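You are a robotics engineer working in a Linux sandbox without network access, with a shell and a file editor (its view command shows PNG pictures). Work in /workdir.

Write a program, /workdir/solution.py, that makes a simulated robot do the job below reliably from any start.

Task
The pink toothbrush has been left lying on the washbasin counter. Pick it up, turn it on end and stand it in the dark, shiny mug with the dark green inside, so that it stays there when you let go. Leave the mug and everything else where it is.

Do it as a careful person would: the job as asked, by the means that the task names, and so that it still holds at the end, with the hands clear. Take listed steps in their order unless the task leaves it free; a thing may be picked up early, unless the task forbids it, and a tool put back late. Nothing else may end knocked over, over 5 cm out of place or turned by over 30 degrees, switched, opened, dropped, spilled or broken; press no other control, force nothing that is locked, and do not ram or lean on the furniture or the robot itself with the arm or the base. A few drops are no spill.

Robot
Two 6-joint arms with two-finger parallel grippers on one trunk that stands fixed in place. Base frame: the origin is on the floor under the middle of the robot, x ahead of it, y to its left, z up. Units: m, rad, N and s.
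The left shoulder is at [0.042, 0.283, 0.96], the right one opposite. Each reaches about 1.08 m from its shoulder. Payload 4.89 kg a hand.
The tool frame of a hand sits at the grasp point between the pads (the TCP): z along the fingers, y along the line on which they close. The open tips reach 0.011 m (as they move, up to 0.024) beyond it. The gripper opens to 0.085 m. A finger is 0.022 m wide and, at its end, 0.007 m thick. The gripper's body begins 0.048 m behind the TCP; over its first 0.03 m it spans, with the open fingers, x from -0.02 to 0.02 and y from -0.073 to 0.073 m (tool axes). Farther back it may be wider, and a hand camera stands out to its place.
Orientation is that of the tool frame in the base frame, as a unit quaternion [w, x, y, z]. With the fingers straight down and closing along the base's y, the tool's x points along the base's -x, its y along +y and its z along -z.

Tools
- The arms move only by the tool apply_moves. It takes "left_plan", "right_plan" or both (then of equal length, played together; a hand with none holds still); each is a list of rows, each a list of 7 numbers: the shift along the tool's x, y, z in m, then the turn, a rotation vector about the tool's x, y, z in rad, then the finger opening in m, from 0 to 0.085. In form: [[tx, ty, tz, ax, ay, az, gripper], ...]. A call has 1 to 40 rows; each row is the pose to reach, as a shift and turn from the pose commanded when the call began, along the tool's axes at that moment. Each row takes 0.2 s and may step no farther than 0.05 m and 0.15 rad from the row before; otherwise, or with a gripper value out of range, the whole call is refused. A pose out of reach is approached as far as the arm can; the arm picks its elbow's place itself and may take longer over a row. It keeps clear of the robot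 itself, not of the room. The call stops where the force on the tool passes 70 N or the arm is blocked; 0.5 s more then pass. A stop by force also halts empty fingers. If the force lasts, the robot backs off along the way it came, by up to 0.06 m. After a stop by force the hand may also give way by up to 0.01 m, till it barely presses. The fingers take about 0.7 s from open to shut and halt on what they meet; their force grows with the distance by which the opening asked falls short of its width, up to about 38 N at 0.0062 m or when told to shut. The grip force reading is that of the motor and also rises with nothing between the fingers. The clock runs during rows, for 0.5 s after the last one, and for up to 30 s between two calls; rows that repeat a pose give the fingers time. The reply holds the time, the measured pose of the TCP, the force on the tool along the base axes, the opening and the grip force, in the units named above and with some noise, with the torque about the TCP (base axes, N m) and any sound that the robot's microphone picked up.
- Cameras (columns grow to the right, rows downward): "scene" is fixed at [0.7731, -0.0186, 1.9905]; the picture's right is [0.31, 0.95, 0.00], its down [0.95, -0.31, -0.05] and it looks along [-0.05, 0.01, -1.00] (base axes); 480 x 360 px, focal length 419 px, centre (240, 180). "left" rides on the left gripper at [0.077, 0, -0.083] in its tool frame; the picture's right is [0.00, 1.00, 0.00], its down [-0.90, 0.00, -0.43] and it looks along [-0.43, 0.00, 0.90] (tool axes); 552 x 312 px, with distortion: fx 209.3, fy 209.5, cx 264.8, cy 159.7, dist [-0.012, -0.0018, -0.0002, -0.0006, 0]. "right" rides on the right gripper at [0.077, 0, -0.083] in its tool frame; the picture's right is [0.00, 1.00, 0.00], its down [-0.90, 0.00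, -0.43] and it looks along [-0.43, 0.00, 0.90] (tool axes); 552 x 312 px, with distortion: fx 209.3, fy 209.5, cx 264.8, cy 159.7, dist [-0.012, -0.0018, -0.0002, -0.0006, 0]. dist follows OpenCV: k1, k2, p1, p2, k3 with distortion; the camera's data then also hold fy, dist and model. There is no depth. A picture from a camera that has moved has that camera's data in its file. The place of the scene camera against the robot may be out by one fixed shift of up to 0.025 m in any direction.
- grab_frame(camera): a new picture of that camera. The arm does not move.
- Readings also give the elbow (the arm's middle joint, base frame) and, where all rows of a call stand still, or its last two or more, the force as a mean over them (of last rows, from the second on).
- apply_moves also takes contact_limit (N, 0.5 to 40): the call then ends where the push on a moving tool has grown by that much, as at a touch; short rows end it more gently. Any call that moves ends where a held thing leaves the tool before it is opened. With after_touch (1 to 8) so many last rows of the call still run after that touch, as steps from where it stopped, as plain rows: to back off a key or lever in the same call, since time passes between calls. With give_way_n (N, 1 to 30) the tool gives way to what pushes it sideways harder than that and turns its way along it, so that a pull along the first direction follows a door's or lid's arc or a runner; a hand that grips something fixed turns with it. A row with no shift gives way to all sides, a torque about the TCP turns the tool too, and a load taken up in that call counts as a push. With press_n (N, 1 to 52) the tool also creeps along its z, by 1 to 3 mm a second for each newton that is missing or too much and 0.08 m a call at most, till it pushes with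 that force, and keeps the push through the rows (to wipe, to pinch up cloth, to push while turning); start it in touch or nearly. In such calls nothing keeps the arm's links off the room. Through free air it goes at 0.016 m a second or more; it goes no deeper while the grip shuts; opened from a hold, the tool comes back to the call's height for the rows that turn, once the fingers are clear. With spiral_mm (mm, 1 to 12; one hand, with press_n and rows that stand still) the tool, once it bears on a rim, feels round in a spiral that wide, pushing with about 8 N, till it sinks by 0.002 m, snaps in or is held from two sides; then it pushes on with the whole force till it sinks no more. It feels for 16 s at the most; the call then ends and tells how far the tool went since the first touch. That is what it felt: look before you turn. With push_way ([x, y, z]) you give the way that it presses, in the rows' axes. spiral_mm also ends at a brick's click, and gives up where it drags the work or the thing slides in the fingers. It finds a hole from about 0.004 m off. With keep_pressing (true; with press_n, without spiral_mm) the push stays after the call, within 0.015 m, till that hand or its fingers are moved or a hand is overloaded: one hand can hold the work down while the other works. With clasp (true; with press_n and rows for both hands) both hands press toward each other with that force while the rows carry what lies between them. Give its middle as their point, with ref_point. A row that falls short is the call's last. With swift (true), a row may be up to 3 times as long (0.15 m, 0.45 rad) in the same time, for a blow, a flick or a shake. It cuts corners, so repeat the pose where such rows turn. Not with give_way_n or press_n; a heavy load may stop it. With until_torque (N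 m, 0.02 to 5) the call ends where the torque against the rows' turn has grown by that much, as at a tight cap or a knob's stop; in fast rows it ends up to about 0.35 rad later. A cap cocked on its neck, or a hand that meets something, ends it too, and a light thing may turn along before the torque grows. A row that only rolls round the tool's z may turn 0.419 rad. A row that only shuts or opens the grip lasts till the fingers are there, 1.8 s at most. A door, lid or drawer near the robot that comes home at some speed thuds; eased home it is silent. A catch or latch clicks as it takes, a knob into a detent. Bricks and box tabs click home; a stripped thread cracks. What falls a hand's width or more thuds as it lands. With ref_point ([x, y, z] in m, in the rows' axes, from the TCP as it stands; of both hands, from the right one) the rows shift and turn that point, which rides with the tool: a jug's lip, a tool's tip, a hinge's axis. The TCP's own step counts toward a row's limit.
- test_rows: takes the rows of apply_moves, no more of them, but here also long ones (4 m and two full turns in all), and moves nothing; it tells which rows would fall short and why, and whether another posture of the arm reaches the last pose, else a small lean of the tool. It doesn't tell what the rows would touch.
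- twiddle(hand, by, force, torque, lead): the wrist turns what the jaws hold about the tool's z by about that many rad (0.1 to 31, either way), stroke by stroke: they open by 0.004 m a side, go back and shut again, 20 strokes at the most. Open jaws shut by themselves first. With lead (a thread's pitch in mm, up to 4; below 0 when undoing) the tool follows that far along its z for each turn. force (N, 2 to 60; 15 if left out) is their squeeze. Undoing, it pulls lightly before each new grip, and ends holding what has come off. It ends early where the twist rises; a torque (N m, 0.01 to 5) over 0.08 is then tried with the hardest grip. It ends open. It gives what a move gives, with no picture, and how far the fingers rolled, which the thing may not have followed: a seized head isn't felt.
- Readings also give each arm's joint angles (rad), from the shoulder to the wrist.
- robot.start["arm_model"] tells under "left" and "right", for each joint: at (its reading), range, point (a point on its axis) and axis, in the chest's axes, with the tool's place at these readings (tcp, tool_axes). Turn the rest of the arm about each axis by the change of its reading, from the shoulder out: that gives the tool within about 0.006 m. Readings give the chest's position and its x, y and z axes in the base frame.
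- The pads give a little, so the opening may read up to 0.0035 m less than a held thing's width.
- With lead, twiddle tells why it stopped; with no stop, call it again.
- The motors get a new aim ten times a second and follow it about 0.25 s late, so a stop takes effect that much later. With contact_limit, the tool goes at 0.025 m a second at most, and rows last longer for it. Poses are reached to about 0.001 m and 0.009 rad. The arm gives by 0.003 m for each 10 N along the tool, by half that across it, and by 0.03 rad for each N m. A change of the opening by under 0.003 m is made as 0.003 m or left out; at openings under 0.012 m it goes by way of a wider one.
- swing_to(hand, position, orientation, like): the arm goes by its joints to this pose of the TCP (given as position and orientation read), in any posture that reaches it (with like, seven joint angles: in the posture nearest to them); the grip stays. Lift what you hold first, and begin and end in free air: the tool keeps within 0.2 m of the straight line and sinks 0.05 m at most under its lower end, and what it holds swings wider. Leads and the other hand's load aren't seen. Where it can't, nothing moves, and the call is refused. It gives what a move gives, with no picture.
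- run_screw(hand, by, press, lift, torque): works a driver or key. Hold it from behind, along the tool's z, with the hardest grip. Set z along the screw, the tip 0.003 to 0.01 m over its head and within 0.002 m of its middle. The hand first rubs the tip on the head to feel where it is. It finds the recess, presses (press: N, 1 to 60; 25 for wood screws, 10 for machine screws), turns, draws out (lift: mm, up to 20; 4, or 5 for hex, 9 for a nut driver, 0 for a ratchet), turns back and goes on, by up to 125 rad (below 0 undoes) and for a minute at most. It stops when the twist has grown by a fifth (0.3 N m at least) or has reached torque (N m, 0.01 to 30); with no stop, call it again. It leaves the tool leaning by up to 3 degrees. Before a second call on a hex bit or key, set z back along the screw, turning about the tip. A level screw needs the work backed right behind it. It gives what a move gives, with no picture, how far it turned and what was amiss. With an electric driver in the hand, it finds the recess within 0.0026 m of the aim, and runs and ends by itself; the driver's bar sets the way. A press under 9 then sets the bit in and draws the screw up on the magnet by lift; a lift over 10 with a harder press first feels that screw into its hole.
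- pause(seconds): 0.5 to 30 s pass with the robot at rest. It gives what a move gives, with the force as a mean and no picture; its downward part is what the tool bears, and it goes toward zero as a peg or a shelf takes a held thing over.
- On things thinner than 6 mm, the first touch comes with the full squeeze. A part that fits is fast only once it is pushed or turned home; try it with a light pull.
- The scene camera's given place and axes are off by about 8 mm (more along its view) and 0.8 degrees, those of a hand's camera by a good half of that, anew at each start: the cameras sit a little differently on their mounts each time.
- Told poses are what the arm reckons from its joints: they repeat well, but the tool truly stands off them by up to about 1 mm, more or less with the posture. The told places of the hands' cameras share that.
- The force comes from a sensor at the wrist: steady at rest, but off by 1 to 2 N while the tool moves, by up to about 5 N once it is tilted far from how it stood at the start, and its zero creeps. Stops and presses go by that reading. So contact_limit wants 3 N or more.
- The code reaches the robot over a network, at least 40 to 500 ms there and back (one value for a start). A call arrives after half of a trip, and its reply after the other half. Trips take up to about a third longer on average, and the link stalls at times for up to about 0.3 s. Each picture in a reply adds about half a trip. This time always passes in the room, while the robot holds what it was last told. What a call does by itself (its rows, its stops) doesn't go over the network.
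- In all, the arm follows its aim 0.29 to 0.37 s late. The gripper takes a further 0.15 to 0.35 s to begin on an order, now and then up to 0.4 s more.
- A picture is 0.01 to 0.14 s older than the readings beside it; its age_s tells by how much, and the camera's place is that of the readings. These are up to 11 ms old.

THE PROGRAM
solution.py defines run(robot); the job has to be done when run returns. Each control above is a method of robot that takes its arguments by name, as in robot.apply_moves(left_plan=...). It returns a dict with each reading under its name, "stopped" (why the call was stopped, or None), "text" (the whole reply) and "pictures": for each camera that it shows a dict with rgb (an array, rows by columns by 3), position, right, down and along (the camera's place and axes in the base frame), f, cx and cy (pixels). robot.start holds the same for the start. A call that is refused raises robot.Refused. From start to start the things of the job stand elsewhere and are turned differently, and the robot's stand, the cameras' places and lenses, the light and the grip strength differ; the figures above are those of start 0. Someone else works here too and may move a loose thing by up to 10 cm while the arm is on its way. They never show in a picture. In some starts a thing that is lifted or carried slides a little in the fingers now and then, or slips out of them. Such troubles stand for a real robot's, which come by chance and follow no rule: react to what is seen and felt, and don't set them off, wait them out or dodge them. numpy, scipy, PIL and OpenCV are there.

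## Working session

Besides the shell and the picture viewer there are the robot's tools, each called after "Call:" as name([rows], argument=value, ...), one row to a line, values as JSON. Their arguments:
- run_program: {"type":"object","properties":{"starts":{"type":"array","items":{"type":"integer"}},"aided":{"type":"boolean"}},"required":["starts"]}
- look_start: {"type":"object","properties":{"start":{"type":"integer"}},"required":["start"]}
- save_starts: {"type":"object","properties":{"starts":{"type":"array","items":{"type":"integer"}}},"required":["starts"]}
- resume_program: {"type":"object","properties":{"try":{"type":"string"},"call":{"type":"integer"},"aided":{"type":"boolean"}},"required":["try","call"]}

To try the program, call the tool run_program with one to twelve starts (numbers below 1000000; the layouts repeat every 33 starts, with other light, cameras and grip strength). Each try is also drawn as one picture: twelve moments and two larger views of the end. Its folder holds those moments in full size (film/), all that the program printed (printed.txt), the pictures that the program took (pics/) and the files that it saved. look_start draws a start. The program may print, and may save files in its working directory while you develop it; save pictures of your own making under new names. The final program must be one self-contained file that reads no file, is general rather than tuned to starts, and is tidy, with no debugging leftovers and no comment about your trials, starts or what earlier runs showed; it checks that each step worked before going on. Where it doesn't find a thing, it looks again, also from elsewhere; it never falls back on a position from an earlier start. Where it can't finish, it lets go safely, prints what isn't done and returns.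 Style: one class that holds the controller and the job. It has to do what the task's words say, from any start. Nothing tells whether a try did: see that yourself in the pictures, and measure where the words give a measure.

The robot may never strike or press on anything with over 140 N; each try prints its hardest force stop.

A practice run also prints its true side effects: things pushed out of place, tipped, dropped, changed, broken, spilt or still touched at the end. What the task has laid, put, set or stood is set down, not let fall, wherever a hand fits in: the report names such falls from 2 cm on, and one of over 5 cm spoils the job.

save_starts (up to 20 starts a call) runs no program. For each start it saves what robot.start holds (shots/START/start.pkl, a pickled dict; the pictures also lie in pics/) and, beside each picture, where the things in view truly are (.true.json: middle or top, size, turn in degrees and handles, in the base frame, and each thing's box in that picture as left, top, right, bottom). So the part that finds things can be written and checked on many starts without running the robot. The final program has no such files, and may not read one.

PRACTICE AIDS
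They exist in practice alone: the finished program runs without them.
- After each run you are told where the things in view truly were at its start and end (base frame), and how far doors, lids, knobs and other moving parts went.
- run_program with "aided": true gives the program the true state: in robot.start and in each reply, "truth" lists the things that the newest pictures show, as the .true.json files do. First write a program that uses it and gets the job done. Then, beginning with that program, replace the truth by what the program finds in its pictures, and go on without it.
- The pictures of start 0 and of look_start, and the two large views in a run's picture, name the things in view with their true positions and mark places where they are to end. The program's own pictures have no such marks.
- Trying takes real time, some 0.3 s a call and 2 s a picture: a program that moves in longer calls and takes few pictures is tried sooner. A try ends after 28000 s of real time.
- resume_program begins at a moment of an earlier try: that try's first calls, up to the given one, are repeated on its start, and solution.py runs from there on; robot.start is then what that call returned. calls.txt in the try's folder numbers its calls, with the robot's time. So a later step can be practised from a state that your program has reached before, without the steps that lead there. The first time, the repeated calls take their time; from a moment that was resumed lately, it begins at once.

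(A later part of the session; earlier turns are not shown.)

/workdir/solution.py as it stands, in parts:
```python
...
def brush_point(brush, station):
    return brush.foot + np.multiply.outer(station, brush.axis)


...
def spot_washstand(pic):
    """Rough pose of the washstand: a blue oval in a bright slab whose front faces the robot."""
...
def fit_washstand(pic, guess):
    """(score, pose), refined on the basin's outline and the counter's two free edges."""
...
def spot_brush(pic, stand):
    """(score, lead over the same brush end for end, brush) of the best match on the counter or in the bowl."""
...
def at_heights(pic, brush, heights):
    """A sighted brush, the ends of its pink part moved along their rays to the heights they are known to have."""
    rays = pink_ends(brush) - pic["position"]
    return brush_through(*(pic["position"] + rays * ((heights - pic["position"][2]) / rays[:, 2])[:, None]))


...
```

Call:
run_program(starts=[101,112,114,116,117,119,121,125,128,130,131,140])

```text
start 101: the program ran to its end; ended at 193 s after 117 calls; force stops 0; side effects: none; picture: runs/011_start101/film.png
truly, at the start (base frame, m): toothbrush middle [0.589, -0.251, 0.844], turned -39.0 degrees; tooth mug middle [1.079, 0.238, 0.887], turned 135.0 degrees; hair oil vial middle [0.826, -0.42, 0.976], turned 135.0 degrees; hair oil vial middle [0.847, -0.399, 0.976], turned 105.0 degrees; toothbrush dish middle [0.762, -0.38, 0.859], turned -141.0 degrees; bath cleaner bottle cap middle [0.527, -0.607, 1.058], turned -150.0 degrees
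truly, at the end (base frame, m): toothbrush middle [1.06, 0.242, 0.919], turned -180.0 degrees; tooth mug middle [1.079, 0.238, 0.887], turned 135.0 degrees; bleach bottle cap middle [0.406, -0.742, 1.113], turned -165.0 degrees; bath cleaner bottle cap middle [0.527, -0.607, 1.058], turned -150.0 degrees; tile cleaner trigger middle [0.533, -0.666, 1.059], turned to -0.0 degrees (shut 0.0, open 22.0); bleach bottle middle [0.406, -0.742, 0.974], turned -165.0 degrees; tile cleaner spray middle [0.513, -0.686, 0.97], turned -135.0 degrees; bath cleaner bottle middle [0.527, -0.607, 0.946], turned -150.0 degrees
truly, parts that move: basin tap turns from 0 (shut) to 28 (open) degrees: -0 at the start, -0 to -0 on the way, -0 at the end; vanity top drawer slides from 0 (shut) to 160 (open) mm: 0 at the start, 0 to 0 on the way, 0 at the end; full flush button slides from 0 (shut) to 8 (open) mm: -0 at the start, -0 to -0 on the way, -0 at the end; second hair clip jaw turns from 0 (shut) to 45 (open) degrees: -0 at the start, -0 to -0 on the way, -0 at the end; hair clip jaw turns from 0 (shut) to 45 (open) degrees: -0 at the start, -0 to -0 on the way, -0 at the end; tile cleaner trigger turns from 0 (shut) to 22 (open) degrees: -0 at the start, -0 to -0 on the way, -0 at the end
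Setback: the brush has slipped out of the fingers.
Setback: the brush has slipped out of the fingers.
Setback: the brush has slipped out of the fingers.
The toothbrush stands in the mug.

start 112: the program ran to its end; ended at 147 s after 79 calls; force stops 0; side effects: none; picture: runs/011_start112/film.png
truly, at the start (base frame, m): toothbrush middle [0.61, -0.296, 0.844], turned -72.0 degrees; tooth mug middle [1.079, 0.238, 0.887], turned 135.0 degrees; bath cleaner bottle cap middle [0.527, -0.607, 1.058], turned -150.0 degrees; hair oil vial middle [0.826, -0.42, 0.976], turned 135.0 degrees; hair oil vial middle [0.847, -0.399, 0.976], turned 105.0 degrees; bath cleaner bottle middle [0.527, -0.607, 0.946], turned -150.0 degrees; toothbrush dish middle [0.762, -0.38, 0.859], turned -141.0 degrees
truly, at the end (base frame, m): toothbrush middle [1.056, 0.243, 0.917], turned 179.0 degrees; tooth mug middle [1.079, 0.238, 0.887], turned 135.0 degrees; bleach bottle cap middle [0.406, -0.742, 1.113], turned -165.0 degrees; bath cleaner bottle cap middle [0.527, -0.607, 1.058], turned -150.0 degrees; tile cleaner trigger middle [0.533, -0.666, 1.059], turned to -0.0 degrees (shut 0.0, open 22.0); bleach bottle middle [0.406, -0.742, 0.974], turned -165.0 degrees; tile cleaner spray middle [0.513, -0.686, 0.97], turned -135.0 degrees; bath cleaner bottle middle [0.527, -0.607, 0.946], turned -150.0 degrees
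truly, parts that move: basin tap turns from 0 (shut) to 28 (open) degrees: -0 at the start, -0 to -0 on the way, -0 at the end; vanity top drawer slides from 0 (shut) to 160 (open) mm: 0 at the start, 0 to 0 on the way, 0 at the end; full flush button slides from 0 (shut) to 8 (open) mm: -0 at the start, -0 to -0 on the way, -0 at the end; half flush button slides from 0 (shut) to 8 (open) mm: -0 at the start, -0 to -0 on the way, -0 at the end; tile cleaner trigger turns from 0 (shut) to 22 (open) degrees: -0 at the start, -0 to -0 on the way, -0 at the end; third hair clip jaw turns from 0 (shut) to 45 (open) degrees: -0 at the start, -0 to -0 on the way, -0 at the end; second hair clip jaw turns from 0 (shut) to 45 (open) degrees: -0 at the start, -0 to -0 on the way, -0 at the end
Setback: the fingers did not close on the brush.
The toothbrush stands in the mug.

start 114: the program ran to its end; ended at 138 s after 71 calls; force stops 0; side effects: none; picture: runs/011_start114/film.png
truly, at the start (base frame, m): toothbrush middle [0.655, -0.14, 0.844], turned -103.0 degrees; tooth mug middle [1.09, 0.312, 0.887], turned -43.0 degrees
truly, at the end (base frame, m): toothbrush middle [1.065, 0.313, 0.915], turned -176.0 degrees; tooth mug middle [1.09, 0.312, 0.887], turned -43.0 degrees; bleach bottle cap middle [0.477, -0.742, 1.113], turned -165.0 degrees; bath cleaner bottle cap middle [0.598, -0.607, 1.058], turned -150.0 degrees; tile cleaner trigger middle [0.604, -0.666, 1.059], turned to -0.0 degrees (shut 0.0, open 22.0); bleach bottle middle [0.477, -0.742, 0.974], turned -165.0 degrees
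truly, parts that move: basin tap turns from 0 (shut) to 28 (open) degrees: -0 at the start, -0 to -0 on the way, -0 at the end; vanity top drawer slides from 0 (shut) to 160 (open) mm: 0 at the start, 0 to 0 on the way, 0 at the end; second hair clip jaw turns from 0 (shut) to 45 (open) degrees: -0 at the start, -0 to -0 on the way, -0 at the end; hair clip jaw turns from 0 (shut) to 45 (open) degrees: -0 at the start, -0 to -0 on the way, -0 at the end; tile cleaner trigger turns from 0 (shut) to 22 (open) degrees: -0 at the start, -0 to -0 on the way, -0 at the end
Setback: something is in the fingers' way.
The toothbrush stands in the mug.

start 116: the program ran to its end; ended at 123 s after 78 calls; force stops 0; side effects: none; picture: runs/011_start116/film.png
truly, at the start (base frame, m): toothbrush middle [0.628, -0.211, 0.844], turned -51.0 degrees; tooth mug middle [1.079, 0.238, 0.887], turned 135.0 degrees
truly, at the end (base frame, m): toothbrush middle [1.057, 0.243, 0.917], turned 175.0 degrees; tooth mug middle [1.079, 0.238, 0.887], turned 135.0 degrees; bleach bottle cap middle [0.406, -0.742, 1.113], turned -165.0 degrees; bath cleaner bottle cap middle [0.527, -0.607, 1.058], turned -150.0 degrees; tile cleaner trigger middle [0.533, -0.666, 1.059], turned to -0.0 degrees (shut 0.0, open 22.0); bleach bottle middle [0.406, -0.742, 0.974], turned -165.0 degrees; tile cleaner spray middle [0.513, -0.686, 0.97], turned -135.0 degrees; bath cleaner bottle middle [0.527, -0.607, 0.946], turned -150.0 degrees
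truly, parts that move: basin tap turns from 0 (shut) to 28 (open) degrees: -0 at the start, -0 to -0 on the way, -0 at the end; vanity top drawer slides from 0 (shut) to 160 (open) mm: 0 at the start, 0 to 0 on the way, 0 at the end; second hair clip jaw turns from 0 (shut) to 45 (open) degrees: -0 at the start, -0 to -0 on the way, -0 at the end; third hair clip jaw turns from 0 (shut) to 45 (open) degrees: -0 at the start, -0 to -0 on the way, -0 at the end; tile cleaner trigger turns from 0 (shut) to 22 (open) degrees: -0 at the start, -0 to -0 on the way, -0 at the end
Setback: the brush has slipped out of the fingers.
The toothbrush stands in the mug.

start 117: the program ran to its end; ended at 103 s after 59 calls; force stops 0; side effects: none; picture: runs/011_start117/film.png
truly, at the start (base frame, m): toothbrush middle [0.533, -0.206, 0.844], turned 2.0 degrees; tooth mug middle [1.079, 0.238, 0.887], turned 135.0 degrees; hair oil vial middle [0.826, -0.42, 0.976], turned 135.0 degrees; hair oil vial middle [0.847, -0.399, 0.976], turned 105.0 degrees; toothbrush dish middle [0.762, -0.38, 0.859], turned -141.0 degrees; hair oil vial middle [0.894, -0.351, 0.976], turned 75.0 degrees
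truly, at the end (base frame, m): toothbrush middle [1.055, 0.242, 0.915], turned 179.0 degrees; tooth mug middle [1.079, 0.238, 0.887], turned 135.0 degrees; bleach bottle cap middle [0.406, -0.742, 1.113], turned -165.0 degrees; bath cleaner bottle cap middle [0.527, -0.607, 1.058], turned -150.0 degrees; tile cleaner trigger middle [0.533, -0.666, 1.059], turned to -0.0 degrees (shut 0.0, open 22.0); bleach bottle middle [0.406, -0.742, 0.974], turned -165.0 degrees; tile cleaner spray middle [0.513, -0.686, 0.97], turned -135.0 degrees; bath cleaner bottle middle [0.527, -0.607, 0.946], turned -150.0 degrees
truly, parts that move: basin tap turns from 0 (shut) to 28 (open) degrees: -0 at the start, -0 to -0 on the way, -0 at the end; vanity top drawer slides from 0 (shut) to 160 (open) mm: 0 at the start, 0 to 0 on the way, 0 at the end; second hair clip jaw turns from 0 (shut) to 45 (open) degrees: -0 at the start, -0 to -0 on the way, -0 at the end; third hair clip jaw turns from 0 (shut) to 45 (open) degrees: -0 at the start, -0 to -0 on the way, -0 at the end; hair clip jaw turns from 0 (shut) to 45 (open) degrees: -0 at the start, -0 to -0 on the way, -0 at the end; tile cleaner trigger turns from 0 (shut) to 22 (open) degrees: -0 at the start, -0 to -0 on the way, -0 at the end
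The toothbrush stands in the mug.

start 119: the program ran to its end; ended at 60 s after 33 calls; force stops 0; side effects: none; picture: runs/011_start119/film.png
truly, at the start (base frame, m): toothbrush middle [0.532, -0.201, 0.844], turned -167.0 degrees; tooth mug middle [1.079, 0.238, 0.887], turned 135.0 degrees; bath cleaner bottle cap middle [0.527, -0.607, 1.058], turned -150.0 degrees; hair oil vial middle [0.826, -0.42, 0.976], turned 135.0 degrees; hair oil vial middle [0.847, -0.399, 0.976], turned 105.0 degrees
truly, at the end (base frame, m): toothbrush middle [1.056, 0.238, 0.917], turned 177.0 degrees; tooth mug middle [1.079, 0.238, 0.887], turned 135.0 degrees; bleach bottle cap middle [0.406, -0.742, 1.113], turned -165.0 degrees; bath cleaner bottle cap middle [0.527, -0.607, 1.058], turned -150.0 degrees; tile cleaner trigger middle [0.533, -0.666, 1.059], turned to -0.0 degrees (shut 0.0, open 22.0); bleach bottle middle [0.406, -0.742, 0.974], turned -165.0 degrees; tile cleaner spray middle [0.513, -0.686, 0.97], turned -135.0 degrees; bath cleaner bottle middle [0.527, -0.607, 0.946], turned -150.0 degrees
truly, parts that move: tile cleaner trigger turns from 0 (shut) to 22 (open) degrees: -0 at the start, -0 to -0 on the way, -0 at the end; basin tap turns from 0 (shut) to 28 (open) degrees: -0 at the start, -0 to -0 on the way, -0 at the end; vanity top drawer slides from 0 (shut) to 160 (open) mm: 0 at the start, 0 to 0 on the way, 0 at the end; full flush button slides from 0 (shut) to 8 (open) mm: -0 at the start, -0 to -0 on the way, -0 at the end; second hair clip jaw turns from 0 (shut) to 45 (open) degrees: -0 at the start, -0 to -0 on the way, -0 at the end
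The toothbrush stands in the mug.

start 121: the program ran to its end; ended at 110 s after 64 calls; force stops 0; side effects: none; picture: runs/011_start121/film.png
truly, at the start (base frame, m): toothbrush middle [0.609, -0.37, 0.844], turned 135.0 degrees; tooth mug middle [1.079, 0.167, 0.887], turned 135.0 degrees; bath cleaner bottle cap middle [0.527, -0.678, 1.058], turned -150.0 degrees
truly, at the end (base frame, m): toothbrush middle [1.055, 0.17, 0.915], turned 171.0 degrees; tooth mug middle [1.079, 0.167, 0.887], turned 135.0 degrees; bleach bottle cap middle [0.406, -0.813, 1.113], turned -165.0 degrees; bath cleaner bottle cap middle [0.527, -0.678, 1.058], turned -150.0 degrees; tile cleaner trigger middle [0.533, -0.737, 1.059], turned to -0.0 degrees (shut 0.0, open 22.0); bleach bottle middle [0.406, -0.813, 0.974], turned -165.0 degrees; bath cleaner bottle middle [0.527, -0.678, 0.946], turned -150.0 degrees; tile cleaner spray middle [0.513, -0.757, 0.97], turned -135.0 degrees
truly, parts that move: tile cleaner trigger turns from 0 (shut) to 22 (open) degrees: -0 at the start, -0 to -0 on the way, -0 at the end; basin tap turns from 0 (shut) to 28 (open) degrees: -0 at the start, -0 to -0 on the way, -0 at the end; full flush button slides from 0 (shut) to 8 (open) mm: -0 at the start, -0 to -0 on the way, -0 at the end; half flush button slides from 0 (shut) to 8 (open) mm: -0 at the start, -0 to -0 on the way, -0 at the end; vanity top drawer slides from 0 (shut) to 160 (open) mm: 0 at the start, 0 to 0 on the way, 0 at the end; third hair clip jaw turns from 0 (shut) to 45 (open) degrees: -0 at the start, -0 to -0 on the way, -0 at the end
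The toothbrush stands in the mug.

start 125: the program ran to its end; ended at 133 s after 74 calls; force stops 0; side effects: none; picture: runs/011_start125/film.png
truly, at the start (base frame, m): toothbrush middle [0.591, -0.264, 0.844], turned -80.0 degrees; tooth mug middle [1.079, 0.238, 0.887], turned 135.0 degrees; bath cleaner bottle cap middle [0.527, -0.607, 1.058], turned -150.0 degrees; tile cleaner trigger middle [0.533, -0.666, 1.059], turned to -0.0 degrees (shut 0.0, open 22.0); hair oil vial middle [0.826, -0.42, 0.976], turned 135.0 degrees
truly, at the end (base frame, m): toothbrush middle [1.055, 0.237, 0.915], turned -180.0 degrees; tooth mug middle [1.079, 0.238, 0.887], turned 135.0 degrees; bleach bottle cap middle [0.406, -0.742, 1.113], turned -165.0 degrees; bath cleaner bottle cap middle [0.527, -0.607, 1.058], turned -150.0 degrees; tile cleaner trigger middle [0.533, -0.666, 1.059], turned to -0.0 degrees (shut 0.0, open 22.0); bleach bottle middle [0.406, -0.742, 0.974], turned -165.0 degrees; tile cleaner spray middle [0.513, -0.686, 0.97], turned -135.0 degrees; bath cleaner bottle middle [0.527, -0.607, 0.946], turned -150.0 degrees
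truly, parts that move: tile cleaner trigger turns from 0 (shut) to 22 (open) degrees: -0 at the start, -0 to -0 on the way, -0 at the end; basin tap turns from 0 (shut) to 28 (open) degrees: -0 at the start, -0 to -0 on the way, -0 at the end; vanity top drawer slides from 0 (shut) to 160 (open) mm: 0 at the start, 0 to 0 on the way, 0 at the end; second hair clip jaw turns from 0 (shut) to 45 (open) degrees: -0 at the start, -0 to -0 on the way, -0 at the end
Setback: the fingers did not close on the brush.
The toothbrush stands in the mug.

start 128: the program ran to its end; ended at 123 s after 59 calls; force stops 0; side effects: none; picture: runs/011_start128/film.png
truly, at the start (base frame, m): toothbrush middle [0.543, -0.26, 0.844], turned -50.0 degrees; tooth mug middle [1.044, 0.202, 0.887], turned 135.0 degrees; hair oil vial middle [0.791, -0.455, 0.976], turned 135.0 degrees; hair oil vial middle [0.812, -0.434, 0.976], turned 105.0 degrees; bath cleaner bottle cap middle [0.491, -0.643, 1.058], turned -150.0 degrees
truly, at the end (base frame, m): toothbrush middle [1.02, 0.208, 0.915], turned -179.0 degrees; tooth mug middle [1.044, 0.202, 0.887], turned 135.0 degrees; bleach bottle cap middle [0.371, -0.778, 1.113], turned -165.0 degrees; bath cleaner bottle cap middle [0.491, -0.643, 1.058], turned -150.0 degrees; tile cleaner trigger middle [0.498, -0.701, 1.059], turned to -0.0 degrees (shut 0.0, open 22.0); bleach bottle middle [0.371, -0.778, 0.974], turned -165.0 degrees; bath cleaner bottle middle [0.491, -0.643, 0.946], turned -150.0 degrees; tile cleaner spray middle [0.478, -0.721, 0.97], turned -135.0 degrees
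truly, parts that move: basin tap turns from 0 (shut) to 28 (open) degrees: -0 at the start, -0 to -0 on the way, -0 at the end; vanity top drawer slides from 0 (shut) to 160 (open) mm: 0 at the start, 0 to 0 on the way, 0 at the end; second hair clip jaw turns from 0 (shut) to 45 (open) degrees: -0 at the start, -0 to -0 on the way, -0 at the end; tile cleaner trigger turns from 0 (shut) to 22 (open) degrees: -0 at the start, -0 to -0 on the way, -0 at the end
The toothbrush stands in the mug.

start 130: the program ran to its end; ended at 114 s after 58 calls; force stops 0; side effects: none; picture: runs/011_start130/film.png
truly, at the start (base frame, m): toothbrush middle [0.556, -0.268, 0.844], turned -63.0 degrees; tooth mug middle [1.079, 0.167, 0.887], turned 135.0 degrees; hair oil vial middle [0.826, -0.491, 0.976], turned 135.0 degrees; hair oil vial middle [0.847, -0.47, 0.976], turned 105.0 degrees; hair oil vial middle [0.894, -0.422, 0.976], turned 75.0 degrees; toothbrush dish middle [0.762, -0.451, 0.859], turned -141.0 degrees; hair oil vial middle [0.916, -0.4, 0.976], turned 45.0 degrees; bath cleaner bottle cap middle [0.527, -0.678, 1.058], turned -150.0 degrees; hair oil vial middle [0.944, -0.373, 0.976], turned 15.0 degrees; hair oil vial middle [0.973, -0.344, 0.976], turned -15.0 degrees
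truly, at the end (base frame, m): toothbrush middle [1.055, 0.173, 0.915], turned 179.0 degrees; tooth mug middle [1.079, 0.167, 0.887], turned 135.0 degrees; bleach bottle cap middle [0.406, -0.813, 1.113], turned -165.0 degrees; bath cleaner bottle cap middle [0.527, -0.678, 1.058], turned -150.0 degrees; tile cleaner trigger middle [0.533, -0.737, 1.059], turned to -0.0 degrees (shut 0.0, open 22.0); bleach bottle middle [0.406, -0.813, 0.974], turned -165.0 degrees; bath cleaner bottle middle [0.527, -0.678, 0.946], turned -150.0 degrees; tile cleaner spray middle [0.513, -0.757, 0.97], turned -135.0 degrees
truly, parts that move: tile cleaner trigger turns from 0 (shut) to 22 (open) degrees: -0 at the start, -0 to -0 on the way, -0 at the end; basin tap turns from 0 (shut) to 28 (open) degrees: -0 at the start, -0 to -0 on the way, -0 at the end; vanity top drawer slides from 0 (shut) to 160 (open) mm: 0 at the start, 0 to 0 on the way, 0 at the end; third hair clip jaw turns from 0 (shut) to 45 (open) degrees: -0 at the start, -0 to -0 on the way, -0 at the end; second hair clip jaw turns from 0 (shut) to 45 (open) degrees: -0 at the start, -0 to -0 on the way, -0 at the end; hair clip jaw turns from 0 (shut) to 45 (open) degrees: -0 at the start, -0 to -0 on the way, -0 at the end
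The toothbrush stands in the mug.

start 131: the program ran to its end; ended at 130 s after 61 calls; force stops 0; side effects: none; picture: runs/011_start131/film.png
truly, at the start (base frame, m): toothbrush middle [0.587, -0.308, 0.844], turned 136.0 degrees; tooth mug middle [1.044, 0.202, 0.887], turned 135.0 degrees; bath cleaner bottle cap middle [0.491, -0.643, 1.058], turned -150.0 degrees; hair oil vial middle [0.791, -0.455, 0.976], turned 135.0 degrees; hair oil vial middle [0.812, -0.434, 0.976], turned 105.0 degrees; hair oil vial middle [0.859, -0.387, 0.976], turned 75.0 degrees; toothbrush dish middle [0.727, -0.416, 0.859], turned -141.0 degrees
truly, at the end (base frame, m): toothbrush middle [1.02, 0.201, 0.915], turned 173.0 degrees; tooth mug middle [1.044, 0.202, 0.887], turned 135.0 degrees; bleach bottle cap middle [0.371, -0.778, 1.113], turned -165.0 degrees; bath cleaner bottle cap middle [0.491, -0.643, 1.058], turned -150.0 degrees; tile cleaner trigger middle [0.498, -0.701, 1.059], turned to -0.0 degrees (shut 0.0, open 22.0); bleach bottle middle [0.371, -0.778, 0.974], turned -165.0 degrees; bath cleaner bottle middle [0.491, -0.643, 0.946], turned -150.0 degrees; tile cleaner spray middle [0.478, -0.721, 0.97], turned -135.0 degrees
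truly, parts that move: tile cleaner trigger turns from 0 (shut) to 22 (open) degrees: -0 at the start, -0 to -0 on the way, -0 at the end; basin tap turns from 0 (shut) to 28 (open) degrees: -0 at the start, -0 to -0 on the way, -0 at the end; full flush button slides from 0 (shut) to 8 (open) mm: -0 at the start, -0 to -0 on the way, -0 at the end; half flush button slides from 0 (shut) to 8 (open) mm: -0 at the start, -0 to -0 on the way, -0 at the end; vanity top drawer slides from 0 (shut) to 160 (open) mm: 0 at the start, 0 to 0 on the way, 0 at the end; third hair clip jaw turns from 0 (shut) to 45 (open) degrees: -0 at the start, -0 to -0 on the way, -0 at the end
The toothbrush stands in the mug.

start 140: the program ran to its end; ended at 156 s after 84 calls; force stops 0; side effects: none; picture: runs/011_start140/film.png
truly, at the start (base frame, m): toothbrush middle [0.698, -0.392, 0.844], turned 55.0 degrees; tooth mug middle [0.933, 0.141, 0.887], turned -48.0 degrees; bath cleaner bottle cap middle [0.527, -0.678, 1.058], turned -150.0 degrees; tile cleaner trigger middle [0.533, -0.737, 1.059], turned to -0.0 degrees (shut 0.0, open 22.0)
truly, at the end (base frame, m): toothbrush middle [0.913, 0.148, 0.916], turned 174.0 degrees; tooth mug middle [0.933, 0.141, 0.887], turned -48.0 degrees; bath cleaner bottle cap middle [0.527, -0.678, 1.058], turned -150.0 degrees; tile cleaner trigger middle [0.533, -0.737, 1.059], turned to -0.0 degrees (shut 0.0, open 22.0); bleach bottle middle [0.406, -0.813, 0.974], turned -165.0 degrees; bath cleaner bottle middle [0.527, -0.678, 0.946], turned -150.0 degrees; tile cleaner spray middle [0.513, -0.757, 0.97], turned -135.0 degrees
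truly, parts that move: tile cleaner trigger turns from 0 (shut) to 22 (open) degrees: -0 at the start, -0 to -0 on the way, -0 at the end; basin tap turns from 0 (shut) to 28 (open) degrees: -0 at the start, -0 to -0 on the way, -0 at the end; vanity top drawer slides from 0 (shut) to 160 (open) mm: 0 at the start, 0 to 0 on the way, 0 at the end; full flush button slides from 0 (shut) to 8 (open) mm: -0 at the start, -0 to -0 on the way, -0 at the end; half flush button slides from 0 (shut) to 8 (open) mm: -0 at the start, -0 to -0 on the way, -0 at the end
Setback: the brush has slipped out of the fingers.
Setback: the brush has slipped out of the fingers.
The toothbrush stands in the mug.
```

```bash
cd /workdir && for d in runs/011_*; do cmp solution.py $d/solution.py && echo "$d same; $(ls $d/pics/*.png | tail -1)"; done; ls runs/011_start101/film | tail -5
python3 - <<'E'
import glob,cv2,numpy as np
ims=[]
for d in sorted(glob.glob('/workdir/runs/011_*')):
    p=sorted(glob.glob(d+'/pics/*.png'))[-1]
    im=cv2.imread(p)[:260,115:415]
    cv2.putText(im,d.split('start')[-1],(4,18),0,0.6,(0,255,255),2)
    ims.append(im)
cv2.imwrite('/workdir/dev/ends011.png',np.vstack([np.hstack(ims[i:i+4]) for i in (0,4,8)]))
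E
```

```text
runs/011_start101 same; runs/011_start101/pics/139_left.png
runs/011_start112 same; runs/011_start112/pics/095_left.png
runs/011_start114 same; runs/011_start114/pics/087_left.png
runs/011_start116 same; runs/011_start116/pics/091_left.png
runs/011_start117 same; runs/011_start117/pics/070_left.png
runs/011_start119 same; runs/011_start119/pics/038_left.png
runs/011_start121 same; runs/011_start121/pics/077_left.png
runs/011_start125 same; runs/011_start125/pics/089_left.png
runs/011_start128 same; runs/011_start128/pics/073_left.png
runs/011_start130 same; runs/011_start130/pics/070_left.png
runs/011_start131 same; runs/011_start131/pics/075_left.png
runs/011_start140 same; runs/011_start140/pics/103_left.png
07_105s.png
08_128s.png
09_144s.png
10_164s.png
11_193s.png
```

View /workdir/dev/ends011.png

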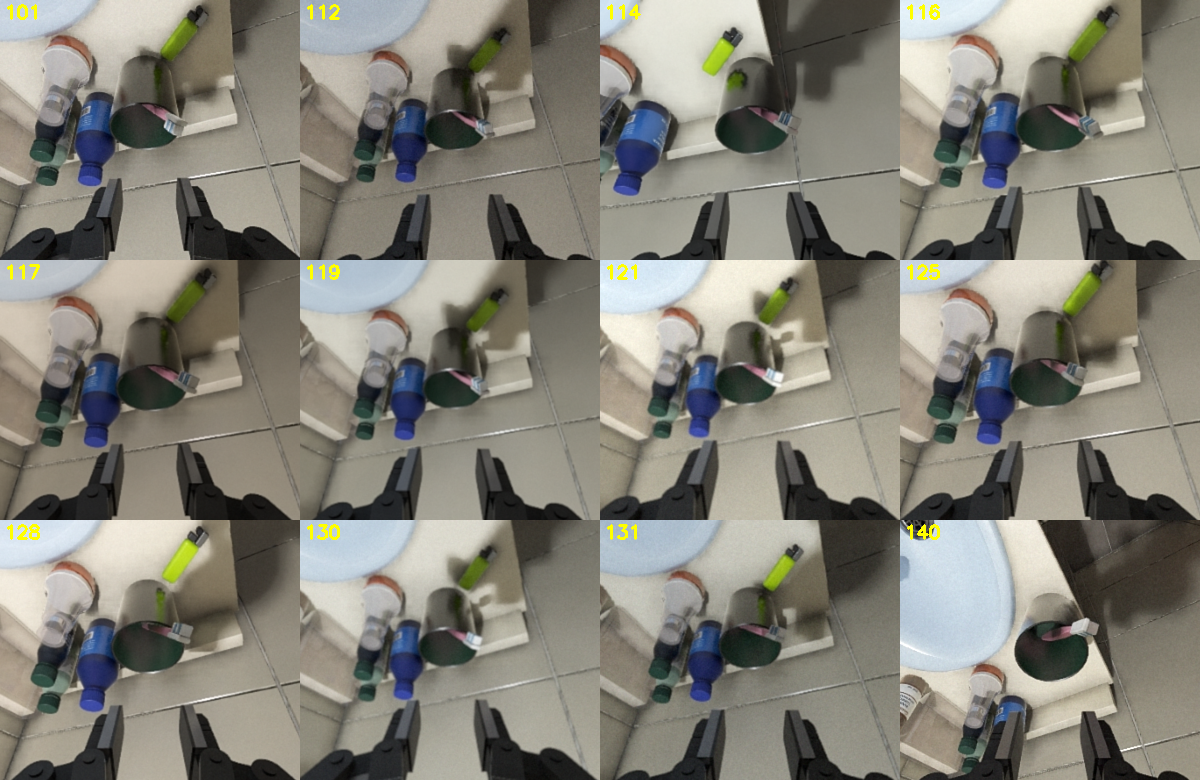

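```bash
cd /workdir && for s in 112 114 125; do echo "== $s"; head -24 runs/011_start$s/calls.txt | cut -c1-150; ls runs/011_start$s/pics/*.png | xargs -n1 basename | tr '\n' ' '; echo; done
```

```text
== 112
1 0.1 s grab_frame
2 0.6 s grab_frame
3 4.0 s apply_moves
4 6.9 s apply_moves
5 7.0 s grab_frame
6 7.1 s grab_frame
7 7.2 s grab_frame
8 14.2 s apply_moves
9 18.4 s apply_moves
10 18.4 s grab_frame
11 21.0 s apply_moves
12 22.7 s apply_moves
13 24.7 s apply_moves
14 25.8 s apply_moves
15 27.5 s apply_moves
16 28.5 s pause
17 30.2 s apply_moves
18 31.5 s apply_moves
19 31.6 s grab_frame
20 31.7 s grab_frame
21 36.1 s apply_moves
22 41.2 s apply_moves
23 41.3 s grab_frame
24 41.4 s grab_frame
000_left.png 000_right.png 000_scene.png 001_scene.png 002_scene.png 006_left.png 007_left.png 008_left.png 012_right.png 023_right.png 024_scene.png 028_left.png 029_left.png 030_left.png 034_right.png 042_right.png 044_right.png 048_right.png 051_right.png 056_right.png 057_scene.png 063_left.png 064_left.png 065_left.png 069_left.png 076_left.png 078_left.png 082_left.png 083_scene.png 085_left.png 088_left.png 095_left.png 
== 114
1 0.2 s grab_frame
2 1.2 s grab_frame
3 5.7 s apply_moves
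4 9.5 s apply_moves
5 9.8 s grab_frame
6 10.4 s grab_frame
7 11.0 s grab_frame
8 16.4 s apply_moves
9 16.8 s grab_frame
10 19.7 s apply_moves
11 21.8 s apply_moves
12 23.1 s pause
13 24.7 s apply_moves
14 26.2 s apply_moves
15 26.6 s grab_frame
16 27.1 s grab_frame
17 30.8 s apply_moves
18 31.1 s grab_frame
19 31.7 s grab_frame
20 32.2 s grab_frame
21 38.0 s apply_moves
22 38.4 s grab_frame
23 41.3 s apply_moves
24 43.3 s apply_moves
000_left.png 000_right.png 000_scene.png 001_scene.png 002_scene.png 006_left.png 007_left.png 008_left.png 011_left.png 018_left.png 019_scene.png 021_left.png 022_left.png 023_left.png 027_left.png 035_left.png 037_left.png 040_left.png 042_left.png 047_left.png 048_scene.png 052_left.png 053_left.png 054_left.png 058_left.png 066_left.png 068_left.png 073_left.png 074_scene.png 076_left.png 079_left.png 087_left.png 
== 125
1 0.1 s grab_frame
2 0.9 s grab_frame
3 4.3 s apply_moves
4 7.2 s apply_moves
5 7.4 s grab_frame
6 7.7 s grab_frame
7 8.1 s grab_frame
8 13.7 s apply_moves
9 13.9 s grab_frame
10 16.8 s apply_moves
11 18.6 s apply_moves
12 20.6 s apply_moves
13 21.8 s apply_moves
14 23.9 s apply_moves
15 25.1 s pause
16 27.1 s apply_moves
17 28.8 s apply_moves
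18 29.0 s grab_frame
19 29.4 s grab_frame
20 33.4 s apply_moves
21 33.6 s grab_frame
22 34.0 s grab_frame
23 34.4 s grab_frame
24 39.8 s apply_moves
000_left.png 000_right.png 000_scene.png 001_scene.png 002_scene.png 006_left.png 007_left.png 008_left.png 011_left.png 022_left.png 023_scene.png 025_left.png 026_left.png 027_left.png 030_left.png 037_left.png 040_left.png 042_left.png 045_left.png 050_left.png 051_scene.png 055_left.png 056_left.png 057_left.png 061_left.png 069_left.png 071_left.png 075_left.png 076_scene.png 078_left.png 081_left.png 089_left.png 
```

```bash
cd /workdir && python3 - <<'E'
import cv2,numpy as np,json,sys
sys.path.insert(0,'/workdir')
import solution as S
np.set_printoptions(precision=3,suppress=True)
rows=[]
for s,names in ((112,['008_left','012_right','023_right','030_left']),(114,['008_left','011_left','018_left','023_left']),(125,['008_left','011_left','022_left','027_left'])):
    row=[]
    for n in names:
        im=cv2.imread(f'runs/011_start{s}/pics/{n}.png'); im=cv2.resize(im,None,fx=0.7,fy=0.7,interpolation=cv2.INTER_AREA)
        cv2.putText(im,f'{s} {n}',(4,18),0,0.55,(0,255,255),2); row.append(im)
    rows.append(np.hstack(row))
    for n in (names[0],names[3]):
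        pic=json.load(open(f'runs/011_start{s}/pics/{n}.json')); pic={k:(np.array(v) if isinstance(v,list) else v) for k,v in pic.items()}
        pic['rgb']=cv2.imread(f'runs/011_start{s}/pics/{n}.png')[...,::-1].copy()
        _,st=S.fit_washstand(pic,S.spot_washstand(pic)); sc,ld,b=S.spot_brush(pic,st); b=S.at_heights(pic,b,0.842)
        print(s,n,round(sc,2),S.brush_point(b,0.092),round(np.degrees(np.arctan2(b.axis[1],b.axis[0]))))
cv2.imwrite('dev/miss011.png',np.vstack(rows))
E
```

```text
112 008_left 0.97 [ 0.617 -0.3    0.842] -72
112 030_left 0.96 [ 0.669 -0.252  0.842] -69
114 008_left 0.97 [ 0.657 -0.143  0.842] -103
114 023_left 0.96 [ 0.622 -0.184  0.842] -104
125 008_left 0.96 [ 0.591 -0.255  0.842] -80
125 027_left 0.95 [ 0.641 -0.217  0.842] -83
```

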